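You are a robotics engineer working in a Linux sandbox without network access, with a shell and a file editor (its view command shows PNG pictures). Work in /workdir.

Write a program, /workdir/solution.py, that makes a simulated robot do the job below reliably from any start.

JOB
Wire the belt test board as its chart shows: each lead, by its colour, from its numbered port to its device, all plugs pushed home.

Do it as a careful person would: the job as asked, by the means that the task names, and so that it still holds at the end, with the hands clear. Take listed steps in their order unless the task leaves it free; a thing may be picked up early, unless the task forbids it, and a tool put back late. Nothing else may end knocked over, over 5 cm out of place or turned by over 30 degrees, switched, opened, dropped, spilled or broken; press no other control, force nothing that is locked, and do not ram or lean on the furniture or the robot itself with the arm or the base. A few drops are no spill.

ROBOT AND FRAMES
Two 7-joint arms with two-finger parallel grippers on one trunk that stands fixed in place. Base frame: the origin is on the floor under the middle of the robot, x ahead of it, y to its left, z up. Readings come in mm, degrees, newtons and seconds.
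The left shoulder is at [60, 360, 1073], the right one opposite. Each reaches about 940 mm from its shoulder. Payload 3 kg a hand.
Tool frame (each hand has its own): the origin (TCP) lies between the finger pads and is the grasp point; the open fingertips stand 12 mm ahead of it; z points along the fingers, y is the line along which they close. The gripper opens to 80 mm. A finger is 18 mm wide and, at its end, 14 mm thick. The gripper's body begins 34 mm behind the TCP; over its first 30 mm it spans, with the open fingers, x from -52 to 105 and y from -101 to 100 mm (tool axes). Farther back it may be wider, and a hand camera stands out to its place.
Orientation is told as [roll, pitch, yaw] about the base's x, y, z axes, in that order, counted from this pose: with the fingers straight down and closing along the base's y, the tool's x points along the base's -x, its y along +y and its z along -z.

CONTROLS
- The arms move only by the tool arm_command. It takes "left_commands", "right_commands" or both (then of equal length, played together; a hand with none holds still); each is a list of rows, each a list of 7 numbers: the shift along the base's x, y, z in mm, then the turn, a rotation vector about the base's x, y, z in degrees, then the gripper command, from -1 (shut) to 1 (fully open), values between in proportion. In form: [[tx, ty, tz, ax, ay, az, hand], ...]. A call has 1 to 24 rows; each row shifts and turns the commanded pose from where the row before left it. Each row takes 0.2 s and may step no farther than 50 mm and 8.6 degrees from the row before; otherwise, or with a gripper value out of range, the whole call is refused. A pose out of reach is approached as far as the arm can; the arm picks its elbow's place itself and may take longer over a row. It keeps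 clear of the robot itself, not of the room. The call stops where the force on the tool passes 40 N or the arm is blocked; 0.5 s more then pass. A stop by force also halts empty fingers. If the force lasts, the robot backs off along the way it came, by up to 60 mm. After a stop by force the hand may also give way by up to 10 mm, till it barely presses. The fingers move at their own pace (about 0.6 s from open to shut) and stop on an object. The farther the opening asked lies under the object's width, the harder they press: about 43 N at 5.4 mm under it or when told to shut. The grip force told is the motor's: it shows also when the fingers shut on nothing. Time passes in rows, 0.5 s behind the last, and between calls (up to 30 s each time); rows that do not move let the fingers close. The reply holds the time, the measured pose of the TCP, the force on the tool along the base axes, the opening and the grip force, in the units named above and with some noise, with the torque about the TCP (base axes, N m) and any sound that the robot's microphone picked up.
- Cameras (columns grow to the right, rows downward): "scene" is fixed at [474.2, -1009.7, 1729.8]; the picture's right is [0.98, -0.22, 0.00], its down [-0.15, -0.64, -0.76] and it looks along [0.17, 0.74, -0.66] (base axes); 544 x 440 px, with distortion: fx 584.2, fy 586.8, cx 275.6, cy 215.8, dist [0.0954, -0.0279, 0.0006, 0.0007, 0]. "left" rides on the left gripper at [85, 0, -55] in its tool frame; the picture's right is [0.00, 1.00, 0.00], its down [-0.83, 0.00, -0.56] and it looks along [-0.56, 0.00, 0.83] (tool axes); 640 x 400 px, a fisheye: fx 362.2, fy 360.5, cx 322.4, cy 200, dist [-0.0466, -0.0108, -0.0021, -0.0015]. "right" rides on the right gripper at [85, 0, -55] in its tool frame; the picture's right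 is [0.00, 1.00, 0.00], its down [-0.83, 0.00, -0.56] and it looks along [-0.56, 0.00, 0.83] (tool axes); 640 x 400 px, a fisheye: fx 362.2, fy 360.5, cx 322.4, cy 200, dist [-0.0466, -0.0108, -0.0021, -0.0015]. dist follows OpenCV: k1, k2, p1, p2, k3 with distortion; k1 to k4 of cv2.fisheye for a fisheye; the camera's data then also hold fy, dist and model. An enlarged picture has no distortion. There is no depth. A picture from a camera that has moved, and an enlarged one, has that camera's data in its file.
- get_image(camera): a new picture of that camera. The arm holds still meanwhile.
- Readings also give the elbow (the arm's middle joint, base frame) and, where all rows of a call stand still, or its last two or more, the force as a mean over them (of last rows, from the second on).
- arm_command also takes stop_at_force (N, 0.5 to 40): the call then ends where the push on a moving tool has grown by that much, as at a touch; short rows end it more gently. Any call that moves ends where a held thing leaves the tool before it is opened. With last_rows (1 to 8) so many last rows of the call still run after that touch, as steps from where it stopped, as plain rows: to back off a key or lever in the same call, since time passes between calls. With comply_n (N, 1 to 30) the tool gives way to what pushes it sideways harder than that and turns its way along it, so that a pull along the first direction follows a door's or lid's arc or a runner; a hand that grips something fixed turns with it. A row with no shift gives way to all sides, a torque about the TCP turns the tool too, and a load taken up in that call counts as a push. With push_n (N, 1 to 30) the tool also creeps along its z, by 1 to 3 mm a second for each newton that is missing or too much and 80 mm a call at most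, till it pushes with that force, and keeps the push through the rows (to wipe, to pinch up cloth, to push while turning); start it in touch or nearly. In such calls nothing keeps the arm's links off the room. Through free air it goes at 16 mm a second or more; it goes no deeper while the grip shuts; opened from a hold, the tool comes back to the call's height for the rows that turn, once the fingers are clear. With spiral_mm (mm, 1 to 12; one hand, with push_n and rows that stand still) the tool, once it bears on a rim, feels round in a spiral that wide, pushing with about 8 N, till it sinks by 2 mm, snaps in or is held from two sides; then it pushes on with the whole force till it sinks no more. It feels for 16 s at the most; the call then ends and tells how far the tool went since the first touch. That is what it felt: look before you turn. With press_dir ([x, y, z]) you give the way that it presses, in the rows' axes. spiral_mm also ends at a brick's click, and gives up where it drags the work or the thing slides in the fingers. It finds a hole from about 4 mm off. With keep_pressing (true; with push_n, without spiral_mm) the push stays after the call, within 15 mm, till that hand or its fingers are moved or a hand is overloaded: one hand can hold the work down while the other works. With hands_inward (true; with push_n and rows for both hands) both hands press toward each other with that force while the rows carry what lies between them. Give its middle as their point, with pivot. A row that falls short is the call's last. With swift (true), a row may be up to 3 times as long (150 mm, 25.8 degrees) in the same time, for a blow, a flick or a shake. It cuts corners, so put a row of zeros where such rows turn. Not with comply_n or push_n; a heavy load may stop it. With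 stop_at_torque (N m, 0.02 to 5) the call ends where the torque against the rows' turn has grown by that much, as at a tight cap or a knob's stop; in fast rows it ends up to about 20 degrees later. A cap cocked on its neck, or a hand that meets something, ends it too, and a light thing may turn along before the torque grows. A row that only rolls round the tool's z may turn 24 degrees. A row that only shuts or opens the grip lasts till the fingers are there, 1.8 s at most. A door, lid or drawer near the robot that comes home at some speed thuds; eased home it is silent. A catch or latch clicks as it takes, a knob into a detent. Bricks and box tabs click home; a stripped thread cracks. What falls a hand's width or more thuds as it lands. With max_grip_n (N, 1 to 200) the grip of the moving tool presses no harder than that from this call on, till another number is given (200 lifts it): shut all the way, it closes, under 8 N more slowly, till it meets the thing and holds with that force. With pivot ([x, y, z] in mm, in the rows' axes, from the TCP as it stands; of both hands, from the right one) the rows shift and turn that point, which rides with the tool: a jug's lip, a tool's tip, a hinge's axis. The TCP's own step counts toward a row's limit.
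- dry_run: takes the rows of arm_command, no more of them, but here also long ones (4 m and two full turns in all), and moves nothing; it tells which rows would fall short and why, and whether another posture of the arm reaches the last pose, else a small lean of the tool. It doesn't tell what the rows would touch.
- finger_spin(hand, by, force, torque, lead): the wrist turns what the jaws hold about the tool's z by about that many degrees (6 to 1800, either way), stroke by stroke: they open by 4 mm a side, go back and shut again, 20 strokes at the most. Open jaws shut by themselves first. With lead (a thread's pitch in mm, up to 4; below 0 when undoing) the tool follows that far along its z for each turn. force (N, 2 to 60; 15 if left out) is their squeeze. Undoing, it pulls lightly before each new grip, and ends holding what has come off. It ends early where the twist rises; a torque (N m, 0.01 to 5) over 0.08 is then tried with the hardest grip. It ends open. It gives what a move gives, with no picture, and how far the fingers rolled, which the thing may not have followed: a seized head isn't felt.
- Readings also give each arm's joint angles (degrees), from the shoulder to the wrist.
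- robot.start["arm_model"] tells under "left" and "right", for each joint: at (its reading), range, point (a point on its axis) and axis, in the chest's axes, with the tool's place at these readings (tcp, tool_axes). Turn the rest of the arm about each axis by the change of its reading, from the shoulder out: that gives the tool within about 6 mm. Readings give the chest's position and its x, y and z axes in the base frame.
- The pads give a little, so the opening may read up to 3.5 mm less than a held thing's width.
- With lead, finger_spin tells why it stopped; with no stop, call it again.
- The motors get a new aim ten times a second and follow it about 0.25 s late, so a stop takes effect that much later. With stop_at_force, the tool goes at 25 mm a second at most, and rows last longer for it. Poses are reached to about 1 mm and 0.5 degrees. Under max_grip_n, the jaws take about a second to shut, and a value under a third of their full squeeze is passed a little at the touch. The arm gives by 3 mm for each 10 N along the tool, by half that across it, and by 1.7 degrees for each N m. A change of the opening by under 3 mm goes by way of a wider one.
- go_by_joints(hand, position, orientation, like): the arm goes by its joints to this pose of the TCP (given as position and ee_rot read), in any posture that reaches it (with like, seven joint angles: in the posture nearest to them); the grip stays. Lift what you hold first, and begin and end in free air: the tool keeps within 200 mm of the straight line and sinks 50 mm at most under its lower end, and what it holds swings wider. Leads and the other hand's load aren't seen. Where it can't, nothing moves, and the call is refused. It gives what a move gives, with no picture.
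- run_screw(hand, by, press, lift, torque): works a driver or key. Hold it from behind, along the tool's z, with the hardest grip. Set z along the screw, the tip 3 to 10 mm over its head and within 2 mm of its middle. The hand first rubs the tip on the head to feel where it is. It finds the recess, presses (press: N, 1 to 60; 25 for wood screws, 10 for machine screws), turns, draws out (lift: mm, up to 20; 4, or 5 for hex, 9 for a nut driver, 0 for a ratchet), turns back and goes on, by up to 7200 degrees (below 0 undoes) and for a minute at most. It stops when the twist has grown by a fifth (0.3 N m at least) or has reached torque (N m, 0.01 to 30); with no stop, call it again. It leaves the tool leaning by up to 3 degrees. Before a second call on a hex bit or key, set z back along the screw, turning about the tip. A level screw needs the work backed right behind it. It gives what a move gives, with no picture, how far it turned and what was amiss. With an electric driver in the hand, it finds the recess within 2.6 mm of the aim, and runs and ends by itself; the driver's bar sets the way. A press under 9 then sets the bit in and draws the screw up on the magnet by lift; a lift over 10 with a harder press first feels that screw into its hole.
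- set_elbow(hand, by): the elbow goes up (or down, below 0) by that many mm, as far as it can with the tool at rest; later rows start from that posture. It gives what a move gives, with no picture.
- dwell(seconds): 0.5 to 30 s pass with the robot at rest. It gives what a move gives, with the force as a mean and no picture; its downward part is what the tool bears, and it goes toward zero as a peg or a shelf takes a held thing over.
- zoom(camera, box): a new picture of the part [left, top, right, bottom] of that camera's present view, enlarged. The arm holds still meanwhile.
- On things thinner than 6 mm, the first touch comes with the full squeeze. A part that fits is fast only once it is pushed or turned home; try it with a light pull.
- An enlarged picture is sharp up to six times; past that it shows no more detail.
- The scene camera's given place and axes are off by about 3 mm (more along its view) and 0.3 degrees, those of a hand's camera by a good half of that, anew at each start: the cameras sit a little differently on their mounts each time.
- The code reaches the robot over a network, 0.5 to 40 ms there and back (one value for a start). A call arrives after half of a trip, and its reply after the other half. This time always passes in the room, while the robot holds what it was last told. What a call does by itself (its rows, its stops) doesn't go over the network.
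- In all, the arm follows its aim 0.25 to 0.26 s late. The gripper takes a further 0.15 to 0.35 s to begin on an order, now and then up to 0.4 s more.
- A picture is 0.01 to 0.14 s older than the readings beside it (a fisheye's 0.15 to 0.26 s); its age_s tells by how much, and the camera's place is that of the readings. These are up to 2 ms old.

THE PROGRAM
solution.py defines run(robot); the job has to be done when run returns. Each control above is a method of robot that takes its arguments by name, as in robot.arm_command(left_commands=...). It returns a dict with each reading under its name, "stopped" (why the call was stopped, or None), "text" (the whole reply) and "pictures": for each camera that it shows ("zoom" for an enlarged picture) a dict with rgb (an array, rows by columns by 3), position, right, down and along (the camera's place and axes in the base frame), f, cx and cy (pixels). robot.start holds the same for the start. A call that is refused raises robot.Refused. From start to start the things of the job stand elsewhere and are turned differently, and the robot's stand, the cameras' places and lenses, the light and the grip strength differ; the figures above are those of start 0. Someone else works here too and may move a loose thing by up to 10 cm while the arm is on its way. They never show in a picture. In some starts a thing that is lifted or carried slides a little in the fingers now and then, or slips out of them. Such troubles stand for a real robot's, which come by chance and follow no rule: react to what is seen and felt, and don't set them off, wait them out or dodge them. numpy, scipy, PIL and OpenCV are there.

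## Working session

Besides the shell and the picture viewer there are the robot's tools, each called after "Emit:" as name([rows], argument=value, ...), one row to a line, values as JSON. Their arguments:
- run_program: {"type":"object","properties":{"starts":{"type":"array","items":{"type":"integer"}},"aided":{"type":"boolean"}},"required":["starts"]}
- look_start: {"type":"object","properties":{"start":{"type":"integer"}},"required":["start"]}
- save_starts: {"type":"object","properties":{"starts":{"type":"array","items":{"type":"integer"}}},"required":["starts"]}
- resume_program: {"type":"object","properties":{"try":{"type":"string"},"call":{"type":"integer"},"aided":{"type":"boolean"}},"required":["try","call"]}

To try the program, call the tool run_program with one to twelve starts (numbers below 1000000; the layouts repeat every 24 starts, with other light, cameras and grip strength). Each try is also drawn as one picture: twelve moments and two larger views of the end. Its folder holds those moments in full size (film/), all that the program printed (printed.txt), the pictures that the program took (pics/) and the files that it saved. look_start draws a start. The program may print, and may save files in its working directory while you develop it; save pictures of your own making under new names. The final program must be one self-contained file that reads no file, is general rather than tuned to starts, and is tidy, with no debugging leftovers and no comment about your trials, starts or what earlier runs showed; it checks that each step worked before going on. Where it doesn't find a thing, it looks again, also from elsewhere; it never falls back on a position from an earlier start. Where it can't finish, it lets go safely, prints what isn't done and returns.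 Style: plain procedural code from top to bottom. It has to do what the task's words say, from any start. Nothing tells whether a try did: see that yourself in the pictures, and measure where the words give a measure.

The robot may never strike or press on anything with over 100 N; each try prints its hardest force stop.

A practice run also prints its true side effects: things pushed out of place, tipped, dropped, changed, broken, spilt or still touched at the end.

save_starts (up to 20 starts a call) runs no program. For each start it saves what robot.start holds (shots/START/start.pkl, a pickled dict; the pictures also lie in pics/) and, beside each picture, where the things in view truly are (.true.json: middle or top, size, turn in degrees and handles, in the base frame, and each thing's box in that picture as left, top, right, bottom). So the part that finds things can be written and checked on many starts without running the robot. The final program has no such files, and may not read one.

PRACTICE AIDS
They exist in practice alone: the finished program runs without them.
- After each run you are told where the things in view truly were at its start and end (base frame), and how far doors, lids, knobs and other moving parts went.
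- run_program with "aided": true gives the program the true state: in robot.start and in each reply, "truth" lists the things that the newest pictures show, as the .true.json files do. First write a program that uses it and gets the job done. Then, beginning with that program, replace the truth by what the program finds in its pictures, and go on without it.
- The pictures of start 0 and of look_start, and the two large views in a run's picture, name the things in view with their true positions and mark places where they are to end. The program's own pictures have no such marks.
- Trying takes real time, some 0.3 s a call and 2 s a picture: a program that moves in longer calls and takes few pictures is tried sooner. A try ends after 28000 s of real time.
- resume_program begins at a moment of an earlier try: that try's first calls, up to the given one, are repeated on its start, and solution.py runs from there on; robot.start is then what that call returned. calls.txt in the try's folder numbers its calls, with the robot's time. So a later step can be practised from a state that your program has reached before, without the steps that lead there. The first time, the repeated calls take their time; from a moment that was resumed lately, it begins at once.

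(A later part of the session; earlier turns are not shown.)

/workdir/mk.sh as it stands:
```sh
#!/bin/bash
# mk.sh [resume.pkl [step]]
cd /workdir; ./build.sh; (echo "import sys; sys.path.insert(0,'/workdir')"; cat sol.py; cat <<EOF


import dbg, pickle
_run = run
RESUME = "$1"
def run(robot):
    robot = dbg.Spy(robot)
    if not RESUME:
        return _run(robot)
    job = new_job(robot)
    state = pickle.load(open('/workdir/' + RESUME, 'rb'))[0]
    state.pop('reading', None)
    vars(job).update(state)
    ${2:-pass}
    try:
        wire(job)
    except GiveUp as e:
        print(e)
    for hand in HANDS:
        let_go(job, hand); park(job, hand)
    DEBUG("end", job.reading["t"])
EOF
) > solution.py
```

View /workdir/v/a.png

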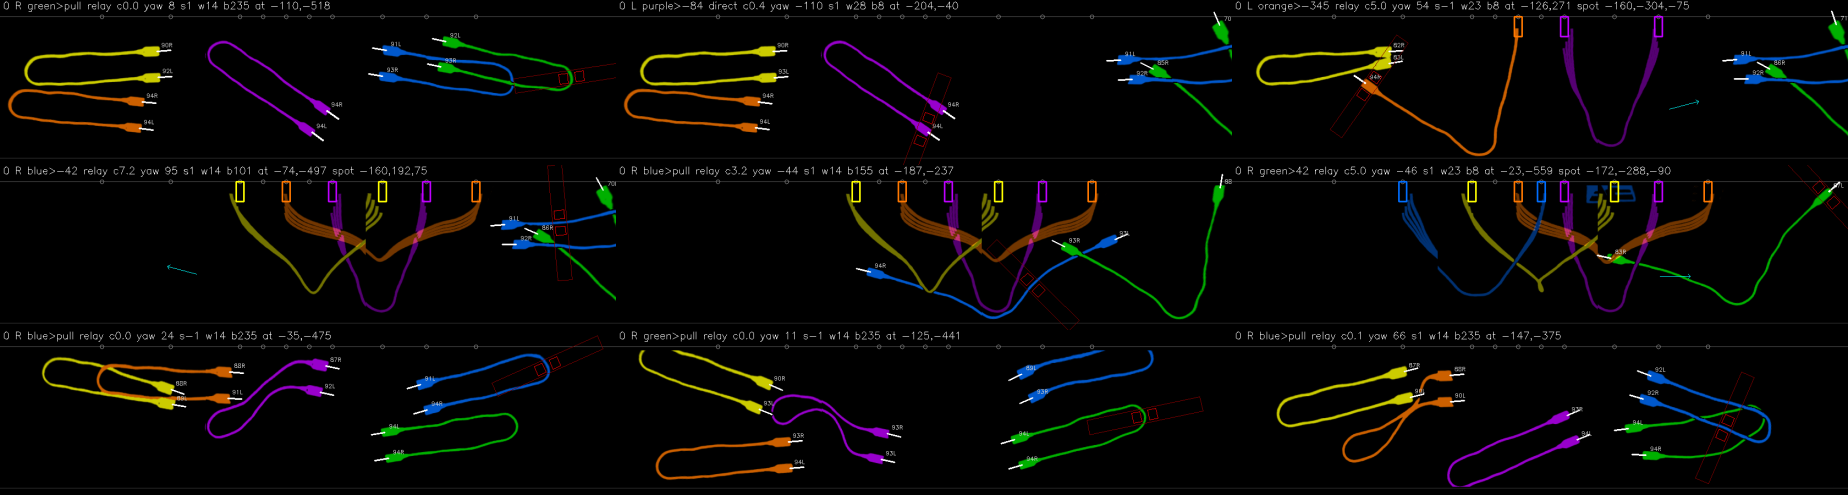

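```bash
cd /workdir; ./mk.sh; cat lg.py pl.py multi.py at.py
```

```text
import sys,re
a=int(sys.argv[2]) if len(sys.argv)>2 else 0; b=int(sys.argv[3]) if len(sys.argv)>3 else 99
n=0; out=''; seen=set()
for l in open(sys.argv[1]+'/log.txt'):
    l=re.sub(r'\s+',' ',l.strip())
    if l.startswith('plan'): n=int(l.split()[1])
    if not a<=n<=b: continue
    if l.startswith('seated'):
        k=re.sub(r'[\d.]+ true \(\d+,','',l)[:32]
        if float(l.split()[3])>.5 and '[770' in l or k in seen: continue
        seen.add(k)
    if re.match(r'carry True None [\d.]+ ',l) and float(l.split()[3])>.8 or l.startswith('chart') or l.startswith('leads'): continue
    l=re.sub(r'stopped in row (\d+) \(\w+ hand\): (the force on the tool changed|it sank and bears).*?(True|False)?$',r'S \3',l); l=l.replace(' None','').replace('the push on the tool','push')
    l=re.sub(r'^closer \d+ t=\d+ real \d+ n\d+ ','~',l); l=re.sub(r'real \d+ ','',l); l=re.sub(r'^lowered (\S+) .*',r'low \1',l); l=re.sub(r'^shut (\S+) .*',r'gap \1',l); l=re.sub(r'^inspect (\w)\w* (\S+) (\S*) ?true \(\d+, \[(\d+).*',r'I\1\2:\3/\4',l); l=l.replace('array','').replace('np.float64','')
    if l.startswith('I') and ' ;fit' in out: out=out[:out.rindex(' ;fit')]
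    if l.startswith('plan') and l.endswith('none'): out+=' N'; continue
    if l.startswith('~') and l!='~none': l='~'+' '.join(l.split()[2:4])
    out+=('\n'+l[5:] if l.startswith('plan') else ' ;'+l[:150])
print(out)
import sys,glob,cv2,numpy as np,os
d=sys.argv[1]; ks=[]
for a in sys.argv[2].split(','):
    a=a.split('-'); ks+=range(int(a[0]),int(a[-1])+1)
ims=[]
for k in ks:
    f=f'{d}/closer{k:02d}.png'
    if not os.path.exists(f) or len(sys.argv)<4: f=f'{d}/plan{k:02d}.png'
    if os.path.exists(f): ims.append(cv2.copyMakeBorder(cv2.resize(cv2.imread(f)[:,80:],None,fx=.55,fy=.55,interpolation=cv2.INTER_AREA),0,0,0,2,cv2.BORDER_CONSTANT,value=(90,90,90)))
while len(ims)%3: ims.append(ims[0]*0)
cv2.imwrite(os.environ.get('O','v/a.png'),np.vstack([np.hstack(ims[i:i+3]) for i in range(0,len(ims),3)]))
import sys,glob,cv2,numpy as np,os
# multi.py run starts(comma) steps(comma) : one row per start
run=sys.argv[1]; rows=[]; sc=float(os.environ.get('S',.42))
for s in sys.argv[2].split(','):
    row=[]
    for k in sys.argv[3].split(','):
        f=f'runs/{run}_start{s}/plan{int(k):02d}.png'
        im=cv2.imread(f) if os.path.exists(f) else np.zeros((300,1200,3),np.uint8)
        im=cv2.resize(im[:,60:],None,fx=sc,fy=sc,interpolation=cv2.INTER_AREA); cv2.putText(im,s,(2,im.shape[0]-4),0,.45,(0,255,255))
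        row.append(cv2.copyMakeBorder(im,0,0,0,2,cv2.BORDER_CONSTANT,value=(90,90,90)))
    rows.append(np.hstack(row))
cv2.imwrite(os.environ.get('O','v/a.png'),np.vstack(rows))
import sys,glob,re
d=sys.argv[1]; t0,t1=map(float,sys.argv[2:4])
ts=[float(l.split()[1]) for l in open(d+'/calls.txt') if l.split()[3] in('get_image','zoom')]
fs=sorted((f for f in glob.glob(d+'/pics/*.png') if not f.split('/')[-1].startswith('000')),key=lambda f:int(f.split('/')[-1].split('_')[0]))
if len(ts)!=len(fs): print('mismatch',len(ts),len(fs),file=sys.stderr)
print(' '.join(f for t,f in zip(ts,fs) if t0<=t<=t1))
```

Emit:
run_program(starts=[0,2,3,4,5,7,8,10,13,18], aided=true)

```text
start 0: the program ran to its end; ended at 1427 s after 855 calls; force stops 0; side effects: none; picture: runs/018_start0/film.png
truly, at the start (base frame, mm): yellow lead middle [710.0, 349.0, 743.0]; yellow plug middle [683.0, 208.0, 747.0], turned -1.0 degrees; yellow plug middle [731.0, 207.0, 747.0], turned 178.0 degrees; green lead middle [543.0, -318.0, 741.0]; green plug middle [573.0, -178.0, 747.0], turned -23.0 degrees; green plug middle [617.0, -196.0, 747.0], turned -23.0 degrees; orange lead middle [641.0, 374.0, 743.0]; orange plug middle [586.0, 242.0, 747.0], turned -12.0 degrees; orange plug middle [632.0, 231.0, 747.0], turned 167.0 degrees; blue lead middle [641.0, -333.0, 743.0]; blue plug middle [683.0, -196.0, 747.0], turned 153.0 degrees; blue plug middle [725.0, -217.0, 747.0], turned 152.0 degrees; purple lead middle [561.0, 84.0, 743.0]; purple plug middle [605.0, -53.0, 747.0], turned -152.0 degrees; purple plug middle [647.0, -30.0, 747.0], turned -152.0 degrees
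truly, at the end (base frame, mm): yellow lead middle [710.0, 349.0, 743.0]; yellow plug middle [683.0, 208.0, 747.0], turned -1.0 degrees; yellow plug middle [731.0, 207.0, 747.0], turned 178.0 degrees; green lead middle [598.0, -566.0, 744.0]; green plug middle [605.0, -422.0, 747.0], turned -8.0 degrees; green plug middle [654.0, -436.0, 749.0], turned -62.0 degrees; orange lead middle [641.0, 374.0, 743.0]; orange plug middle [586.0, 242.0, 747.0], turned -12.0 degrees; orange plug middle [632.0, 231.0, 747.0], turned 167.0 degrees; blue lead middle [723.0, -566.0, 743.0]; blue plug middle [625.0, -445.0, 747.0], turned 22.0 degrees; blue plug middle [664.0, -472.0, 747.0], turned 68.0 degrees; purple lead middle [581.0, -234.0, 698.0]; purple plug middle [770.0, -255.0, 792.0], turned -90.0 degrees; purple plug middle [534.0, -220.0, 487.0], turned 81.0 degrees
Stopped: not all plugs could be brought home
Not done: 2 of the orange lead's plugs.
Not done: 2 of the yellow lead's plugs.
Not done: 2 of the green lead's plugs.
Not done: 2 of the blue lead's plugs.
Not done: 1 of the purple lead's plugs.
end 1427.0 turns 45

start 2: the program ran to its end; ended at 1469 s after 883 calls; force stops 0; side effects: none; picture: runs/018_start2/film.png
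truly, at the start (base frame, mm): yellow lead middle [749.0, 258.0, 743.0]; yellow plug middle [698.0, 130.0, 747.0], turned -22.0 degrees; yellow plug middle [742.0, 112.0, 747.0], turned 157.0 degrees; green lead middle [585.0, -398.0, 743.0]; green plug middle [583.0, -254.0, 747.0], turned 0.0 degrees; green plug middle [630.0, -261.0, 747.0], turned -8.0 degrees; orange lead middle [634.0, 294.0, 743.0]; orange plug middle [609.0, 153.0, 747.0], turned 1.0 degrees; orange plug middle [657.0, 153.0, 747.0], turned 0.0 degrees; blue lead middle [663.0, -391.0, 743.0]; blue plug middle [676.0, -249.0, 747.0], turned 165.0 degrees; blue plug middle [722.0, -261.0, 747.0], turned 164.0 degrees; purple lead middle [629.0, 48.0, 743.0]; purple plug middle [585.0, -83.0, 747.0], turned 0.0 degrees; purple plug middle [632.0, -83.0, 747.0], turned 179.0 degrees
truly, at the end (base frame, mm): yellow lead middle [750.0, 257.0, 743.0]; yellow plug middle [702.0, 129.0, 747.0], turned -23.0 degrees; yellow plug middle [742.0, 112.0, 747.0], turned 157.0 degrees; green lead middle [588.0, -616.0, 743.0]; green plug middle [574.0, -476.0, 747.0], turned -3.0 degrees; green plug middle [591.0, -475.0, 747.0], turned -173.0 degrees; orange lead middle [581.0, -366.0, 699.0]; orange plug middle [770.0, -395.0, 792.0], turned 94.0 degrees; orange plug middle [535.0, -349.0, 487.0], turned 79.0 degrees; blue lead middle [693.0, -617.0, 743.0]; blue plug middle [636.0, -480.0, 748.0], turned 17.0 degrees; blue plug middle [712.0, -475.0, 748.0], turned -176.0 degrees; purple lead middle [642.0, -208.0, 765.0]; purple plug middle [770.0, -305.0, 792.0], turned -97.0 degrees; purple plug middle [770.0, -134.0, 792.0], turned -57.0 degrees
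Stopped: not all plugs could be brought home
Not done: 1 of the orange lead's plugs.
Not done: 2 of the yellow lead's plugs.
Not done: 2 of the green lead's plugs.
Not done: 2 of the blue lead's plugs.
end 1468.6 turns 45

start 3: the program ran to its end; ended at 710 s after 449 calls; force stops 0; side effects: wi green lead a on the floor; wi green lead b on the floor; picture: runs/018_start3/film.png
truly, at the start (base frame, mm): yellow lead middle [693.0, 271.0, 743.0]; yellow plug middle [691.0, 128.0, 747.0], turned 9.0 degrees; yellow plug middle [738.0, 135.0, 747.0], turned -172.0 degrees; green lead middle [622.0, -397.0, 743.0]; green plug middle [570.0, -258.0, 747.0], turned -167.0 degrees; green plug middle [619.0, -257.0, 747.0], turned -170.0 degrees; orange lead middle [626.0, 358.0, 743.0]; orange plug middle [578.0, 223.0, 747.0], turned -9.0 degrees; orange plug middle [625.0, 215.0, 747.0], turned 170.0 degrees; blue lead middle [633.0, -317.0, 748.0]; blue plug middle [707.0, -183.0, 747.0], turned 146.0 degrees; blue plug middle [732.0, -232.0, 747.0], turned 154.0 degrees; purple lead middle [517.0, 78.0, 725.0]; purple plug middle [572.0, -52.0, 747.0], turned -146.0 degrees; purple plug middle [611.0, -24.0, 747.0], turned -143.0 degrees
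truly, at the end (base frame, mm): yellow lead middle [667.0, -46.0, 778.0]; yellow plug middle [770.0, 84.0, 792.0], turned -91.0 degrees; yellow plug middle [770.0, -175.0, 792.0], turned 91.0 degrees; green lead middle [547.0, 223.0, 5.0]; green plug middle [376.0, 286.0, 8.0], turned 87.0 degrees; green plug middle [507.0, 40.0, 8.0], turned 152.0 degrees; orange lead middle [677.0, -171.0, 776.0]; orange plug middle [770.0, 0.0, 791.0], turned 102.0 degrees; orange plug middle [770.0, -345.0, 792.0], turned -93.0 degrees; blue lead middle [660.0, 83.0, 778.0]; blue plug middle [770.0, -42.0, 792.0], turned 70.0 degrees; blue plug middle [770.0, 210.0, 792.0], turned -91.0 degrees; purple lead middle [651.0, -170.0, 770.0]; purple plug middle [770.0, -84.0, 792.0], turned -90.0 degrees; purple plug middle [770.0, -255.0, 792.0], turned -92.0 degrees
Stopped: no loose plug could be found and reached
Not done: 2 of the green lead's plugs.
end 709.8 turns 20

start 4: the program ran to its end; ended at 1387 s after 835 calls; force stops 0; side effects: none; picture: runs/018_start4/film.png
truly, at the start (base frame, mm): yellow lead middle [751.0, 321.0, 743.0]; yellow plug middle [691.0, 206.0, 747.0], turned -37.0 degrees; yellow plug middle [729.0, 177.0, 747.0], turned 142.0 degrees; green lead middle [633.0, -388.0, 744.0]; green plug middle [576.0, -253.0, 747.0], turned 15.0 degrees; green plug middle [618.0, -248.0, 747.0], turned 15.0 degrees; orange lead middle [620.0, 319.0, 743.0]; orange plug middle [573.0, 184.0, 747.0], turned -9.0 degrees; orange plug middle [620.0, 176.0, 747.0], turned 170.0 degrees; blue lead middle [685.0, -391.0, 744.0]; blue plug middle [673.0, -250.0, 747.0], turned 175.0 degrees; blue plug middle [721.0, -251.0, 747.0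], turned 175.0 degrees; purple lead middle [644.0, 82.0, 743.0]; purple plug middle [649.0, -53.0, 747.0], turned 18.0 degrees; purple plug middle [695.0, -39.0, 747.0], turned -163.0 degrees
truly, at the end (base frame, mm): yellow lead middle [751.0, 321.0, 743.0]; yellow plug middle [691.0, 206.0, 747.0], turned -37.0 degrees; yellow plug middle [729.0, 177.0, 747.0], turned 142.0 degrees; green lead middle [639.0, -459.0, 744.0]; green plug middle [596.0, -317.0, 748.0], turned 13.0 degrees; green plug middle [629.0, -323.0, 748.0], turned 11.0 degrees; orange lead middle [620.0, 319.0, 743.0]; orange plug middle [573.0, 184.0, 747.0], turned -9.0 degrees; orange plug middle [620.0, 176.0, 748.0], turned 170.0 degrees; blue lead middle [703.0, -568.0, 745.0]; blue plug middle [676.0, -416.0, 748.0], turned 179.0 degrees; blue plug middle [757.0, -441.0, 748.0], turned 179.0 degrees; purple lead middle [578.0, -239.0, 700.0]; purple plug middle [770.0, -255.0, 791.0], turned -107.0 degrees; purple plug middle [531.0, -222.0, 492.0], turned 82.0 degrees
Stopped: not all plugs could be brought home
Not done: 2 of the orange lead's plugs.
Not done: 2 of the yellow lead's plugs.
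Not done: 2 of the green lead's plugs.
Not done: 2 of the blue lead's plugs.
Not done: 1 of the purple lead's plugs.
end 1386.7 turns 45

start 5: the program ran to its end; ended at 1432 s after 883 calls; force stops 0; side effects: none; picture: runs/018_start5/film.png
truly, at the start (base frame, mm): yellow lead middle [660.0, 402.0, 744.0]; yellow plug middle [674.0, 259.0, 747.0], turned 19.0 degrees; yellow plug middle [723.0, 273.0, 748.0], turned -96.0 degrees; green lead middle [559.0, -317.0, 743.0]; green plug middle [579.0, -175.0, 747.0], turned -18.0 degrees; green plug middle [625.0, -190.0, 747.0], turned -18.0 degrees; orange lead middle [721.0, 319.0, 743.0]; orange plug middle [684.0, 181.0, 747.0], turned 174.0 degrees; orange plug middle [731.0, 176.0, 747.0], turned 174.0 degrees; blue lead middle [700.0, -278.0, 743.0]; blue plug middle [696.0, -135.0, 747.0], turned 172.0 degrees; blue plug middle [743.0, -142.0, 747.0], turned 171.0 degrees; purple lead middle [617.0, 120.0, 743.0]; purple plug middle [635.0, -22.0, 747.0], turned 17.0 degrees; purple plug middle [681.0, -9.0, 747.0], turned -164.0 degrees
truly, at the end (base frame, mm): yellow lead middle [664.0, 6.0, 776.0]; yellow plug middle [770.0, 134.0, 792.0], turned -92.0 degrees; yellow plug middle [770.0, -125.0, 792.0], turned -90.0 degrees; green lead middle [592.0, -511.0, 743.0]; green plug middle [591.0, -378.0, 747.0], turned -13.0 degrees; green plug middle [609.0, -364.0, 747.0], turned 175.0 degrees; orange lead middle [581.0, 79.0, 698.0]; orange plug middle [770.0, 50.0, 792.0], turned 97.0 degrees; orange plug middle [535.0, 95.0, 488.0], turned 79.0 degrees; blue lead middle [695.0, -533.0, 743.0]; blue plug middle [657.0, -422.0, 748.0], turned -7.0 degrees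; blue plug middle [679.0, -375.0, 748.0], turned 10.0 degrees; purple lead middle [639.0, -118.0, 763.0]; purple plug middle [770.0, -205.0, 792.0], turned 90.0 degrees; purple plug middle [770.0, -34.0, 792.0], turned 93.0 degrees
Stopped: not all plugs could be brought home
Not done: 1 of the orange lead's plugs.
Not done: 2 of the green lead's plugs.
Not done: 2 of the blue lead's plugs.
end 1432.0 turns 45

start 7: the program ran to its end; ended at 1484 s after 905 calls; force stops 0; side effects: none; picture: runs/018_start7/film.png
truly, at the start (base frame, mm): yellow lead middle [684.0, 291.0, 743.0]; yellow plug middle [692.0, 148.0, 748.0], turned 53.0 degrees; yellow plug middle [738.0, 158.0, 747.0], turned -168.0 degrees; green lead middle [631.0, -405.0, 743.0]; green plug middle [586.0, -282.0, 747.0], turned -3.0 degrees; green plug middle [635.0, -251.0, 747.0], turned 8.0 degrees; orange lead middle [642.0, 183.0, 743.0]; orange plug middle [683.0, 70.0, 747.0], turned 2.0 degrees; orange plug middle [731.0, 72.0, 747.0], turned -178.0 degrees; blue lead middle [663.0, -418.0, 746.0]; blue plug middle [688.0, -278.0, 748.0], turned 166.0 degrees; blue plug middle [731.0, -292.0, 747.0], turned -19.0 degrees; purple lead middle [582.0, -15.0, 743.0]; purple plug middle [614.0, -155.0, 747.0], turned 23.0 degrees; purple plug middle [658.0, -136.0, 747.0], turned -158.0 degrees
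truly, at the end (base frame, mm): yellow lead middle [666.0, -96.0, 778.0]; yellow plug middle [770.0, 34.0, 792.0], turned 86.0 degrees; yellow plug middle [770.0, -225.0, 792.0], turned 89.0 degrees; green lead middle [610.0, -629.0, 743.0]; green plug middle [572.0, -497.0, 748.0], turned -6.0 degrees; green plug middle [674.0, -484.0, 748.0], turned 156.0 degrees; orange lead middle [579.0, -388.0, 699.0]; orange plug middle [771.0, -395.0, 792.0], turned 90.0 degrees; orange plug middle [533.0, -377.0, 496.0], turned 86.0 degrees; blue lead middle [737.0, -618.0, 743.0]; blue plug middle [694.0, -480.0, 748.0], turned -176.0 degrees; blue plug middle [776.0, -475.0, 747.0], turned -1.0 degrees; purple lead middle [637.0, -220.0, 767.0]; purple plug middle [770.0, -305.0, 793.0], turned 75.0 degrees; purple plug middle [770.0, -134.0, 792.0], turned 93.0 degrees
Stopped: not all plugs could be brought home
Not done: 1 of the orange lead's plugs.
Not done: 2 of the green lead's plugs.
Not done: 2 of the blue lead's plugs.
end 1484.4 turns 45

start 8: the program ran to its end; ended at 1596 s after 981 calls; force stops 1, the hardest at 45 N; side effects: none; picture: runs/018_start8/film.png
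truly, at the start (base frame, mm): yellow lead middle [726.0, 345.0, 743.0]; yellow plug middle [678.0, 207.0, 747.0], turned -10.0 degrees; yellow plug middle [706.0, 209.0, 747.0], turned -19.0 degrees; green lead middle [627.0, -323.0, 743.0]; green plug middle [581.0, -188.0, 747.0], turned 18.0 degrees; green plug middle [629.0, -180.0, 747.0], turned 10.0 degrees; orange lead middle [721.0, 242.0, 744.0]; orange plug middle [689.0, 102.0, 747.0], turned 177.0 degrees; orange plug middle [736.0, 99.0, 747.0], turned 176.0 degrees; blue lead middle [729.0, -386.0, 743.0]; blue plug middle [668.0, -256.0, 747.0], turned -165.0 degrees; blue plug middle [715.0, -243.0, 747.0], turned -166.0 degrees; purple lead middle [687.0, 57.0, 743.0]; purple plug middle [701.0, -62.0, 747.0], turned -12.0 degrees; purple plug middle [747.0, -72.0, 747.0], turned 168.0 degrees
truly, at the end (base frame, mm): yellow lead middle [714.0, -78.0, 783.0]; yellow plug middle [770.0, 84.0, 792.0], turned -89.0 degrees; yellow plug middle [770.0, -175.0, 792.0], turned -90.0 degrees; green lead middle [659.0, 193.0, 770.0]; green plug middle [770.0, 335.0, 792.0], turned -93.0 degrees; green plug middle [770.0, 42.0, 792.0], turned 90.0 degrees; orange lead middle [694.0, -173.0, 774.0]; orange plug middle [770.0, 0.0, 792.0], turned -91.0 degrees; orange plug middle [770.0, -345.0, 792.0], turned -93.0 degrees; blue lead middle [731.0, -583.0, 743.0]; blue plug middle [680.0, -468.0, 747.0], turned 176.0 degrees; blue plug middle [743.0, -425.0, 748.0], turned 175.0 degrees; purple lead middle [730.0, -218.0, 772.0]; purple plug middle [770.0, -84.0, 792.0], turned 92.0 degrees; purple plug middle [770.0, -255.0, 792.0], turned 91.0 degrees
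Stopped: not all plugs could be brought home
Not done: 1 of the green lead's plugs.
Not done: 2 of the blue lead's plugs.
end 1596.3 turns 45

start 10: the program ran to its end; ended at 1351 s after 848 calls; force stops 0; side effects: none; picture: runs/018_start10/film.png
truly, at the start (base frame, mm): yellow lead middle [742.0, 431.0, 743.0]; yellow plug middle [669.0, 309.0, 747.0], turned 156.0 degrees; yellow plug middle [713.0, 290.0, 747.0], turned 157.0 degrees; green lead middle [633.0, -298.0, 743.0]; green plug middle [569.0, -169.0, 747.0], turned 40.0 degrees; green plug middle [615.0, -155.0, 747.0], turned 17.0 degrees; orange lead middle [576.0, 397.0, 743.0]; orange plug middle [563.0, 254.0, 747.0], turned 5.0 degrees; orange plug middle [611.0, 258.0, 747.0], turned -176.0 degrees; blue lead middle [754.0, -310.0, 745.0]; blue plug middle [690.0, -186.0, 747.0], turned -155.0 degrees; blue plug middle [733.0, -166.0, 747.0], turned 25.0 degrees; purple lead middle [656.0, 198.0, 743.0]; purple plug middle [578.0, 86.0, 747.0], turned -11.0 degrees; purple plug middle [624.0, 76.0, 747.0], turned 168.0 degrees
truly, at the end (base frame, mm): yellow lead middle [742.0, 431.0, 743.0]; yellow plug middle [669.0, 309.0, 748.0], turned 157.0 degrees; yellow plug middle [713.0, 290.0, 747.0], turned 157.0 degrees; green lead middle [613.0, -522.0, 743.0]; green plug middle [583.0, -385.0, 748.0], turned -3.0 degrees; green plug middle [654.0, -379.0, 748.0], turned 178.0 degrees; orange lead middle [576.0, 397.0, 743.0]; orange plug middle [563.0, 254.0, 747.0], turned 5.0 degrees; orange plug middle [611.0, 258.0, 748.0], turned -176.0 degrees; blue lead middle [705.0, -520.0, 743.0]; blue plug middle [686.0, -385.0, 748.0], turned -179.0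 degrees; blue plug middle [704.0, -378.0, 747.0], turned -158.0 degrees; purple lead middle [581.0, -48.0, 702.0]; purple plug middle [531.0, -64.0, 499.0], turned -87.0 degrees; purple plug middle [770.0, -34.0, 792.0], turned 90.0 degrees
Stopped: not all plugs could be brought home
Not done: 2 of the orange lead's plugs.
Not done: 2 of the yellow lead's plugs.
Not done: 2 of the green lead's plugs.
Not done: 2 of the blue lead's plugs.
Not done: 1 of the purple lead's plugs.
end 1351.3 turns 45

start 13: the program ran to its end; ended at 770 s after 480 calls; force stops 0; side effects: wi blue lead a on the floor; wi blue lead b on the floor; picture: runs/018_start13/film.png
truly, at the start (base frame, mm): yellow lead middle [708.0, 298.0, 743.0]; yellow plug middle [682.0, 157.0, 747.0], turned -1.0 degrees; yellow plug middle [729.0, 156.0, 747.0], turned 179.0 degrees; green lead middle [567.0, -320.0, 743.0]; green plug middle [578.0, -177.0, 747.0], turned -12.0 degrees; green plug middle [624.0, -188.0, 747.0], turned -13.0 degrees; orange lead middle [570.0, 384.0, 743.0]; orange plug middle [592.0, 243.0, 747.0], turned 20.0 degrees; orange plug middle [637.0, 258.0, 747.0], turned -162.0 degrees; blue lead middle [704.0, -365.0, 743.0]; blue plug middle [677.0, -225.0, 747.0], turned -179.0 degrees; blue plug middle [725.0, -223.0, 747.0], turned -180.0 degrees; purple lead middle [675.0, 114.0, 743.0]; purple plug middle [662.0, 0.0, 747.0], turned -29.0 degrees; purple plug middle [704.0, -23.0, 747.0], turned 150.0 degrees
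truly, at the end (base frame, mm): yellow lead middle [669.0, -44.0, 771.0]; yellow plug middle [770.0, 84.0, 792.0], turned -104.0 degrees; yellow plug middle [770.0, -175.0, 792.0], turned -95.0 degrees; green lead middle [655.0, 188.0, 769.0]; green plug middle [770.0, 335.0, 792.0], turned -89.0 degrees; green plug middle [770.0, 42.0, 792.0], turned 90.0 degrees; orange lead middle [682.0, -172.0, 776.0]; orange plug middle [770.0, 0.0, 792.0], turned -110.0 degrees; orange plug middle [770.0, -345.0, 792.0], turned -87.0 degrees; blue lead middle [363.0, -365.0, 3.0]; blue plug middle [517.0, -376.0, 8.0], turned -118.0 degrees; blue plug middle [411.0, -529.0, 8.0], turned 28.0 degrees; purple lead middle [647.0, -198.0, 765.0]; purple plug middle [770.0, -255.0, 792.0], turned 92.0 degrees; purple plug middle [770.0, -84.0, 792.0], turned 97.0 degrees
Stopped: no loose plug could be found and reached
Not done: 2 of the blue lead's plugs.
end 769.6 turns 23

start 18: the program ran to its end; ended at 1465 s after 847 calls; force stops 0; side effects: none; picture: runs/018_start18/film.png
truly, at the start (base frame, mm): yellow lead middle [692.0, 475.0, 743.0]; yellow plug middle [674.0, 333.0, 747.0], turned 3.0 degrees; yellow plug middle [721.0, 335.0, 747.0], turned -178.0 degrees; green lead middle [692.0, -325.0, 744.0]; green plug middle [696.0, -182.0, 747.0], turned 169.0 degrees; green plug middle [743.0, -191.0, 747.0], turned 169.0 degrees; orange lead middle [620.0, 504.0, 743.0]; orange plug middle [582.0, 366.0, 747.0], turned -5.0 degrees; orange plug middle [629.0, 361.0, 747.0], turned 174.0 degrees; blue lead middle [684.0, -221.0, 743.0]; blue plug middle [679.0, -78.0, 747.0], turned 172.0 degrees; blue plug middle [727.0, -84.0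, 747.0], turned 171.0 degrees; purple lead middle [676.0, 155.0, 743.0]; purple plug middle [575.0, 53.0, 747.0], turned -35.0 degrees; purple plug middle [614.0, 25.0, 747.0], turned 144.0 degrees
truly, at the end (base frame, mm): yellow lead middle [692.0, 475.0, 743.0]; yellow plug middle [674.0, 333.0, 747.0], turned 3.0 degrees; yellow plug middle [721.0, 335.0, 747.0], turned -178.0 degrees; green lead middle [704.0, -467.0, 743.0]; green plug middle [678.0, -327.0, 748.0], turned -3.0 degrees; green plug middle [741.0, -326.0, 747.0], turned -1.0 degrees; orange lead middle [620.0, 504.0, 743.0]; orange plug middle [582.0, 366.0, 747.0], turned -5.0 degrees; orange plug middle [629.0, 361.0, 747.0], turned 174.0 degrees; blue lead middle [648.0, -473.0, 744.0]; blue plug middle [648.0, -326.0, 748.0], turned -12.0 degrees; blue plug middle [722.0, -347.0, 748.0], turned -15.0 degrees; purple lead middle [580.0, 38.0, 698.0]; purple plug middle [770.0, 16.0, 792.0], turned 93.0 degrees; purple plug middle [533.0, 52.0, 486.0], turned 80.0 degrees
Stopped: not all plugs could be brought home
Not done: 2 of the orange lead's plugs.
Not done: 2 of the yellow lead's plugs.
Not done: 2 of the green lead's plugs.
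Not done: 2 of the blue lead's plugs.
Not done: 1 of the purple lead's plugs.
end 1465.0 turns 45
```

```bash
cd /workdir; for s in 0 4 10 18; do echo "== $s"; python3 lg.py runs/018_start$s 1 8 | cut -c1-420; done; S=.4 python3 multi.py 018 0,2,4,5,7,10,18 3,4,5,6
```

```text
== 0

1 t=59 n38 R blue>pull relay c0.0 yaw -2 s-1 w14 b235 at -177,-418 ;~relay c0.0 ;low 1.1 ;gap 3.3
2 t=93 n58 R green>pull relay c0.0 yaw 61 s-1 w14 b235 at -237,-372 ;~relay c0.0 ;low 1.0 ;gap 3.4
3 t=130 n80 R purple>-255 direct c0.0 yaw -61 s1 w23 b8 at -182,-46 ;~direct c0.0 ;low 1.0 ;gap 13.7 ;tow [-155. 55. 14.] 0.1 ;fit [ 0.09 1.29 -2.1 -1.45 0.56] 1.0 ;push [11.5 0.5 -0.1] [-2.5 0.6 0.3] S True N N ;anew purple ;tow [-155. 15. 14.] 0.9 ;fit [ 0.28 1.47 -0.22 -1.19 -0.03] 1.0 ;push [11.7 0.6 -0.1] [-1.7 0. -0.5] S True N N ;anew purple ;tow [-155. 95. 14.] 0.9 ;fit [ 1.65 1.36 -0.3 -1.74 0.04] 0.99 ;push
== 4

1 t=58 n38 R blue>pull relay c0.8 yaw 67 s1 w14 b215 at -81,-465 ;~relay c0.5 ;low 0.9 ;gap 3.6
2 t=95 n61 R purple>-255 direct c0.0 yaw -72 s1 w23 b8 at -136,-46 ;~direct c0.0 ;low 1.0 ;gap 13.9 ;tow [-155. 55. 14.] 0.1 ;fit [ 0.52 0.19 -1.29 -2.99 0.33] 0.99 ;push [11.5 0.8 -0.1] [-1.2 1.1 -0.2] S True N N ;anew purple ;tow [-155. 15. 14.] 0.9 ;fit [ 0.52 0.31 0.78 -3.24 0.77] 0.99 ;push [11.1 0.9 -0.7] [-1.1 -0.2 0.5] S True N N ;anew purple ;tow [-155. 95. 14.] 0.9 ;fit [ 1.31 0.49 -0.24 -1.66 0.71] 0.99 ;p
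== 10

1 t=59 n38 R green>pull relay c0.0 yaw 8 s-1 w14 b235 at -126,-440 ;~relay c0.0 ;low 0.3 ;gap 3.3
2 t=92 n59 R blue>pull relay c0.0 yaw 32 s-1 w14 b235 at -12,-451 ;~relay c0.0 ;low 0.3 ;gap 3.1
3 t=125 n80 R purple>-84 direct c1.4 yaw -73 s-1 w36 b8 at -157,35 ;~direct c1.4 ;low 0.4 ;gap 13.9 ;tow [-155. -384. 14.] 0.4 ;fit [ 3.08 0.07 -0.78 -0.6 -0.13] 0.98 ;push [11.9 0.4 -0.5] [-1.9 -0.6 0.1] S True N N ;anew purple ;tow [-155. -344. 14.] 1.1 ;fit [ 1.99 0.23 -0.02 -1.98 0.37] 0.98 ;push [11.7 0.7 -0.1] [-1. 0.2 1.1] S True N N ;anew purple ;tow [-125. -364. 14.] 1.2 ;fit [ 0.72 0.4 -0.03 -1.97 -0.08] 0.
== 18

1 t=60 n38 R green>pull relay c0.0 yaw 10 s1 w14 b235 at -105,-520 ;~relay c0.0 ;low 0.2 ;gap 3.9
2 t=91 n57 R blue>pull relay c0.6 yaw -12 s-1 w19 b235 at -125,-445 ;~relay c0.5 ;low 0.4 ;gap 3.7
3 t=124 n77 L purple>-84 direct c0.4 yaw -110 s1 w28 b8 at -204,-40 ;~direct c0.4 ;low 0.3 ;gap 14.3 ;tow [-155. 206. 14.] 0.7 ;fit [-3.05 0.49 0.05 -1.99 0.45] 0.99 ;push [11. 0.3 0. ] [ 0.1 0.7 -0.5] S True N N ;anew purple ;tow [-135. 176. 14.] 1.4 ;fit [ 0.7 0.7 -0.68 -1.31 0.45] 0.98 ;push [11. 0.5 -0.3] [-1.2 0.5 0.2] S True N N ;anew purple ;tow [-175. 176. 14.] 1.6 ;fit [ 0.18 0.35 -0.22 -2.21 0.13] 0.98 ;pus
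```

View /workdir/v/a.png

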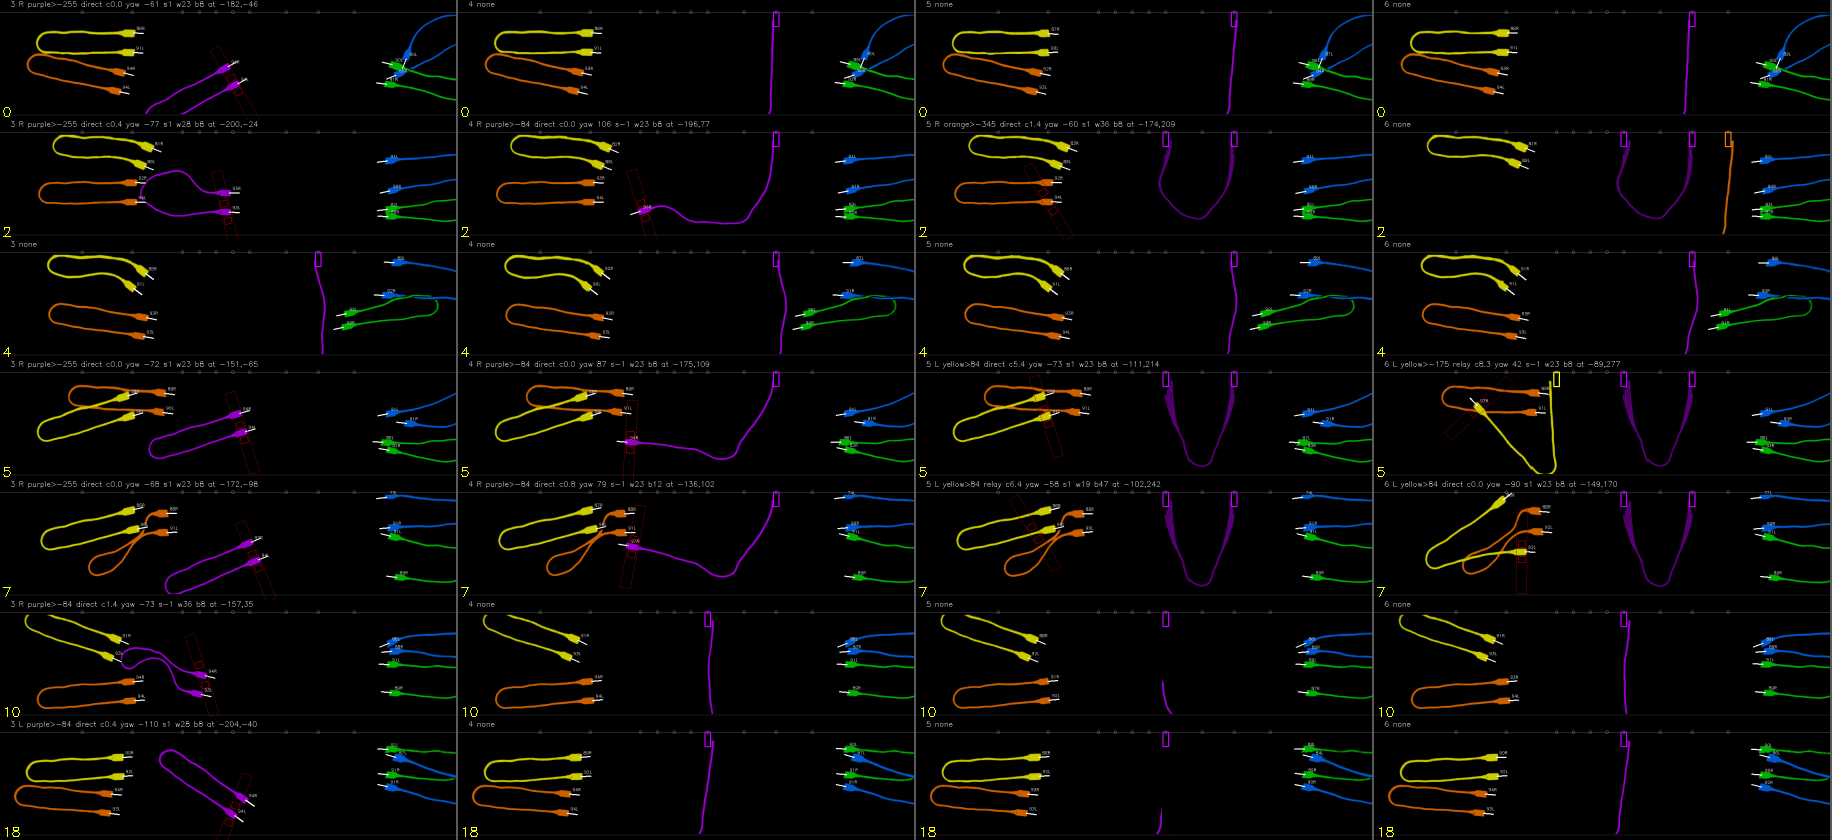

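```bash
cd /workdir; for s in 3 13; do echo "== $s"; python3 lg.py runs/018_start$s 1 30 | sed -E 's/;fit \[[^]]*\]//g; s/;push \[[^]]*\] \[[^]]*\] S/;P/g; s/;low [0-9.-]+ //g' | cut -c1-260; done; python3 pl.py runs/018_start3 1-16;  O=v/b.png python3 pl.py runs/018_start13 1-19; python3 -c "import mujoco" 
```

```text
== 3

1 t=59 n38 R blue>pull relay c0.0 yaw -57 s-1 w14 b235 at -226,-373 ;~relay c0.0 ;gap 3.0
2 t=97 n61 R green>pull relay c0.0 yaw -17 s-1 w14 b235 at -157,-490 ;~relay c0.0 ;gap 3.0
3 t=129 n81 R purple>-84 direct c0.0 yaw -55 s1 w23 b8 at -216,-46 ;~direct c0.0 ;gap 14.1  0.99 ;P True
4 t=168 n109 R purple>-255 direct c1.4 yaw -15 s-1 w36 b8 at -65,-5 ;~direct c1.4 ;gap 13.9  0.99 ;P True
5 t=207 n136 L orange>0 direct c0.0 yaw -100 s1 w23 b8 at -204,230 ;~direct c0.0 ;gap 13.5 ;tow [-165. 310. 14.] 0.5  0.98 ;P True
6 t=256 n165 L orange>-345 relay c5.0 yaw 84 s-1 w23 b8 at -167,362 ;~relay c5.0 ;gap 14.2 ;spot (([-172., -224., 14.]), (-75.0))
7 t=293 n187 R orange>-345 direct c0.0 yaw -82 s1 w23 b8 at -178,-209 ;~direct c0.0 ;gap 13.8  0.98 ;P True
8 t=334 n213 L yellow>84 direct c1.8 yaw -52 s1 w42 b8 at -96,137 ;~direct c1.8 ;gap 14.0 ;tow [-155. 394. 14.] 0.1  0.98 ;P True
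9 t=383 n242 L yellow>-175 relay c5.4 yaw 43 s-1 w28 b8 at -95,400 ;~relay c5.4 ;gap 14.0 ;spot (([-160., 176., 14.]), (90.0))
10 t=420 n267 R yellow>-175 direct c0.0 yaw 79 s-1 w23 b8 at -157,166 ;~direct c0.0 ;gap 13.7  0.99 ;P True
11 t=461 n294 R green>42 relay c5.0 yaw 89 s1 w23 b8 at -135,-435 ;~relay c5.0 ;gap 13.8 ;spot (([-160., 144., 14.]), (75.0)) ;tow [-155. -304. 14.] 0.1
12 t=503 n317 R blue>-42 relay c6.0 yaw 73 s-1 w14 b47 at -60,-478 ;~relay c6.2 ;gap 2.6 ;spot (([-160., -416., 14.]), (105.0))
13 t=537 n339 R blue>-42 direct c0.0 yaw 106 s-1 w23 b8 at -155,-430 ;~direct c0.0 ;gap 14.0 ;tow [-155. -352. 14.] 0.1  0.99 ;P True ;seated blue -42 1.0 true (13, [771.0, -42.0, 792.0], 90)
14 t=585 n369 R blue>210 relay c5.0 yaw -77 s1 w23 b8 at -167,-356 ;~relay c5.0 ;gap 14.0 ;spot (([-160., 208., 14.]), (75.0))
15 t=620 n391 L blue>210 direct c0.0 yaw 93 s-1 w23 b8 at -159,185 ;~direct c0.0 ;gap 14.1  0.99 ;P True N N N N N ;end 709.8
== 13

1 t=58 n38 R blue>pull relay c0.0 yaw -9 s-1 w14 b235 at -90,-458 ;~relay c0.0 ;gap 3.5
2 t=94 n60 R green>pull relay c0.0 yaw 6 s1 w14 b235 at -232,-415 ;~relay c0.0 ;gap 3.6
3 t=130 n82 R purple>-255 direct c3.0 yaw -76 s1 w47 b8 at -116,9 ;~direct c3.0 ;gap 14.4 ;tow [-155. 55. 14.] 0.1  0.99 ;P True
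4 t=178 n109 R purple>-84 direct c0.0 yaw 61 s-1 w23 b8 at -233,-30 ;~direct c0.0 ;gap 14.0  0.99 ;P True
5 t=218 n136 L orange>0 direct c0.0 yaw -71 s1 w23 b8 at -194,250 ;~direct c0.0 ;gap 14.3 ;tow [-155. 310. 14.] 0.1  0.97 ;P True
6 t=264 n164 L orange>-345 relay c5.0 yaw 60 s-1 w23 b8 at -143,277 ;~relay c5.0 ;gap 14.3 ;spot (([-160., -144., 14.]), (-75.0))
7 t=303 n189 R orange>-345 direct c0.0 yaw -89 s1 w23 b8 at -158,-132 ;~direct c0.0 ;gap 14.2  0.98 ;P True
8 t=353 n216 L yellow>84 direct c1.2 yaw -75 s1 w44 b8 at -109,162 ;~direct c1.8 ;gap 14.3 ;tow [-155. 394. 14.] 0.1  0.98 ;P True
9 t=405 n244 L yellow>-175 relay c5.0 yaw 58 s-1 w23 b8 at -150,315 ;~relay c5.0 ;gap 14.2 ;spot (([-172., -144., 14.]), (-75.0))
10 t=441 n266 R yellow>-175 direct c0.4 yaw -75 s1 w28 b8 at -170,-127 ;~direct c0.4 ;gap 14.4  0.99 ;P True
11 t=482 n292 R green>42 relay c5.0 yaw 82 s1 w23 b8 at -124,-441 ;~relay c5.0 ;gap 14.2 ;spot (([-160., 128., 14.]), (75.0)) ;tow [-155. -320. 14.] 0.1
12 t=526 n318 L green>42 direct c0.0 yaw 77 s1 w23 b8 at -162,116 ;~direct c0.0 ;gap 14.5  0.98 ;P True
13 t=565 n344 R green>335 relay c6.2 yaw -95 s-1 w39 b8 at -236,-322 ;~none
14 t=579 n353 R green>335 relay c12.0 yaw -96 s-1 w39 b12 at -236,-318 ;~none N N ;anew green ;tow [-155. 352. 14.] 0.1  0.98 ;P True
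17 t=656 n399 L green>335 direct c0.0 yaw 64 s-1 w23 b8 at -159,310 ;~direct c0.0 ;gap 14.3  0.99 ;P True
18 t=696 n427 R blue>-42 relay c6.7 yaw 69 s-1 w14 b74 at -53,-496 ;~relay c6.8 ;gap 3.4 ;spot (([-172., -416., 14.]), (105.0)) N N N N N ;end 769.6
```

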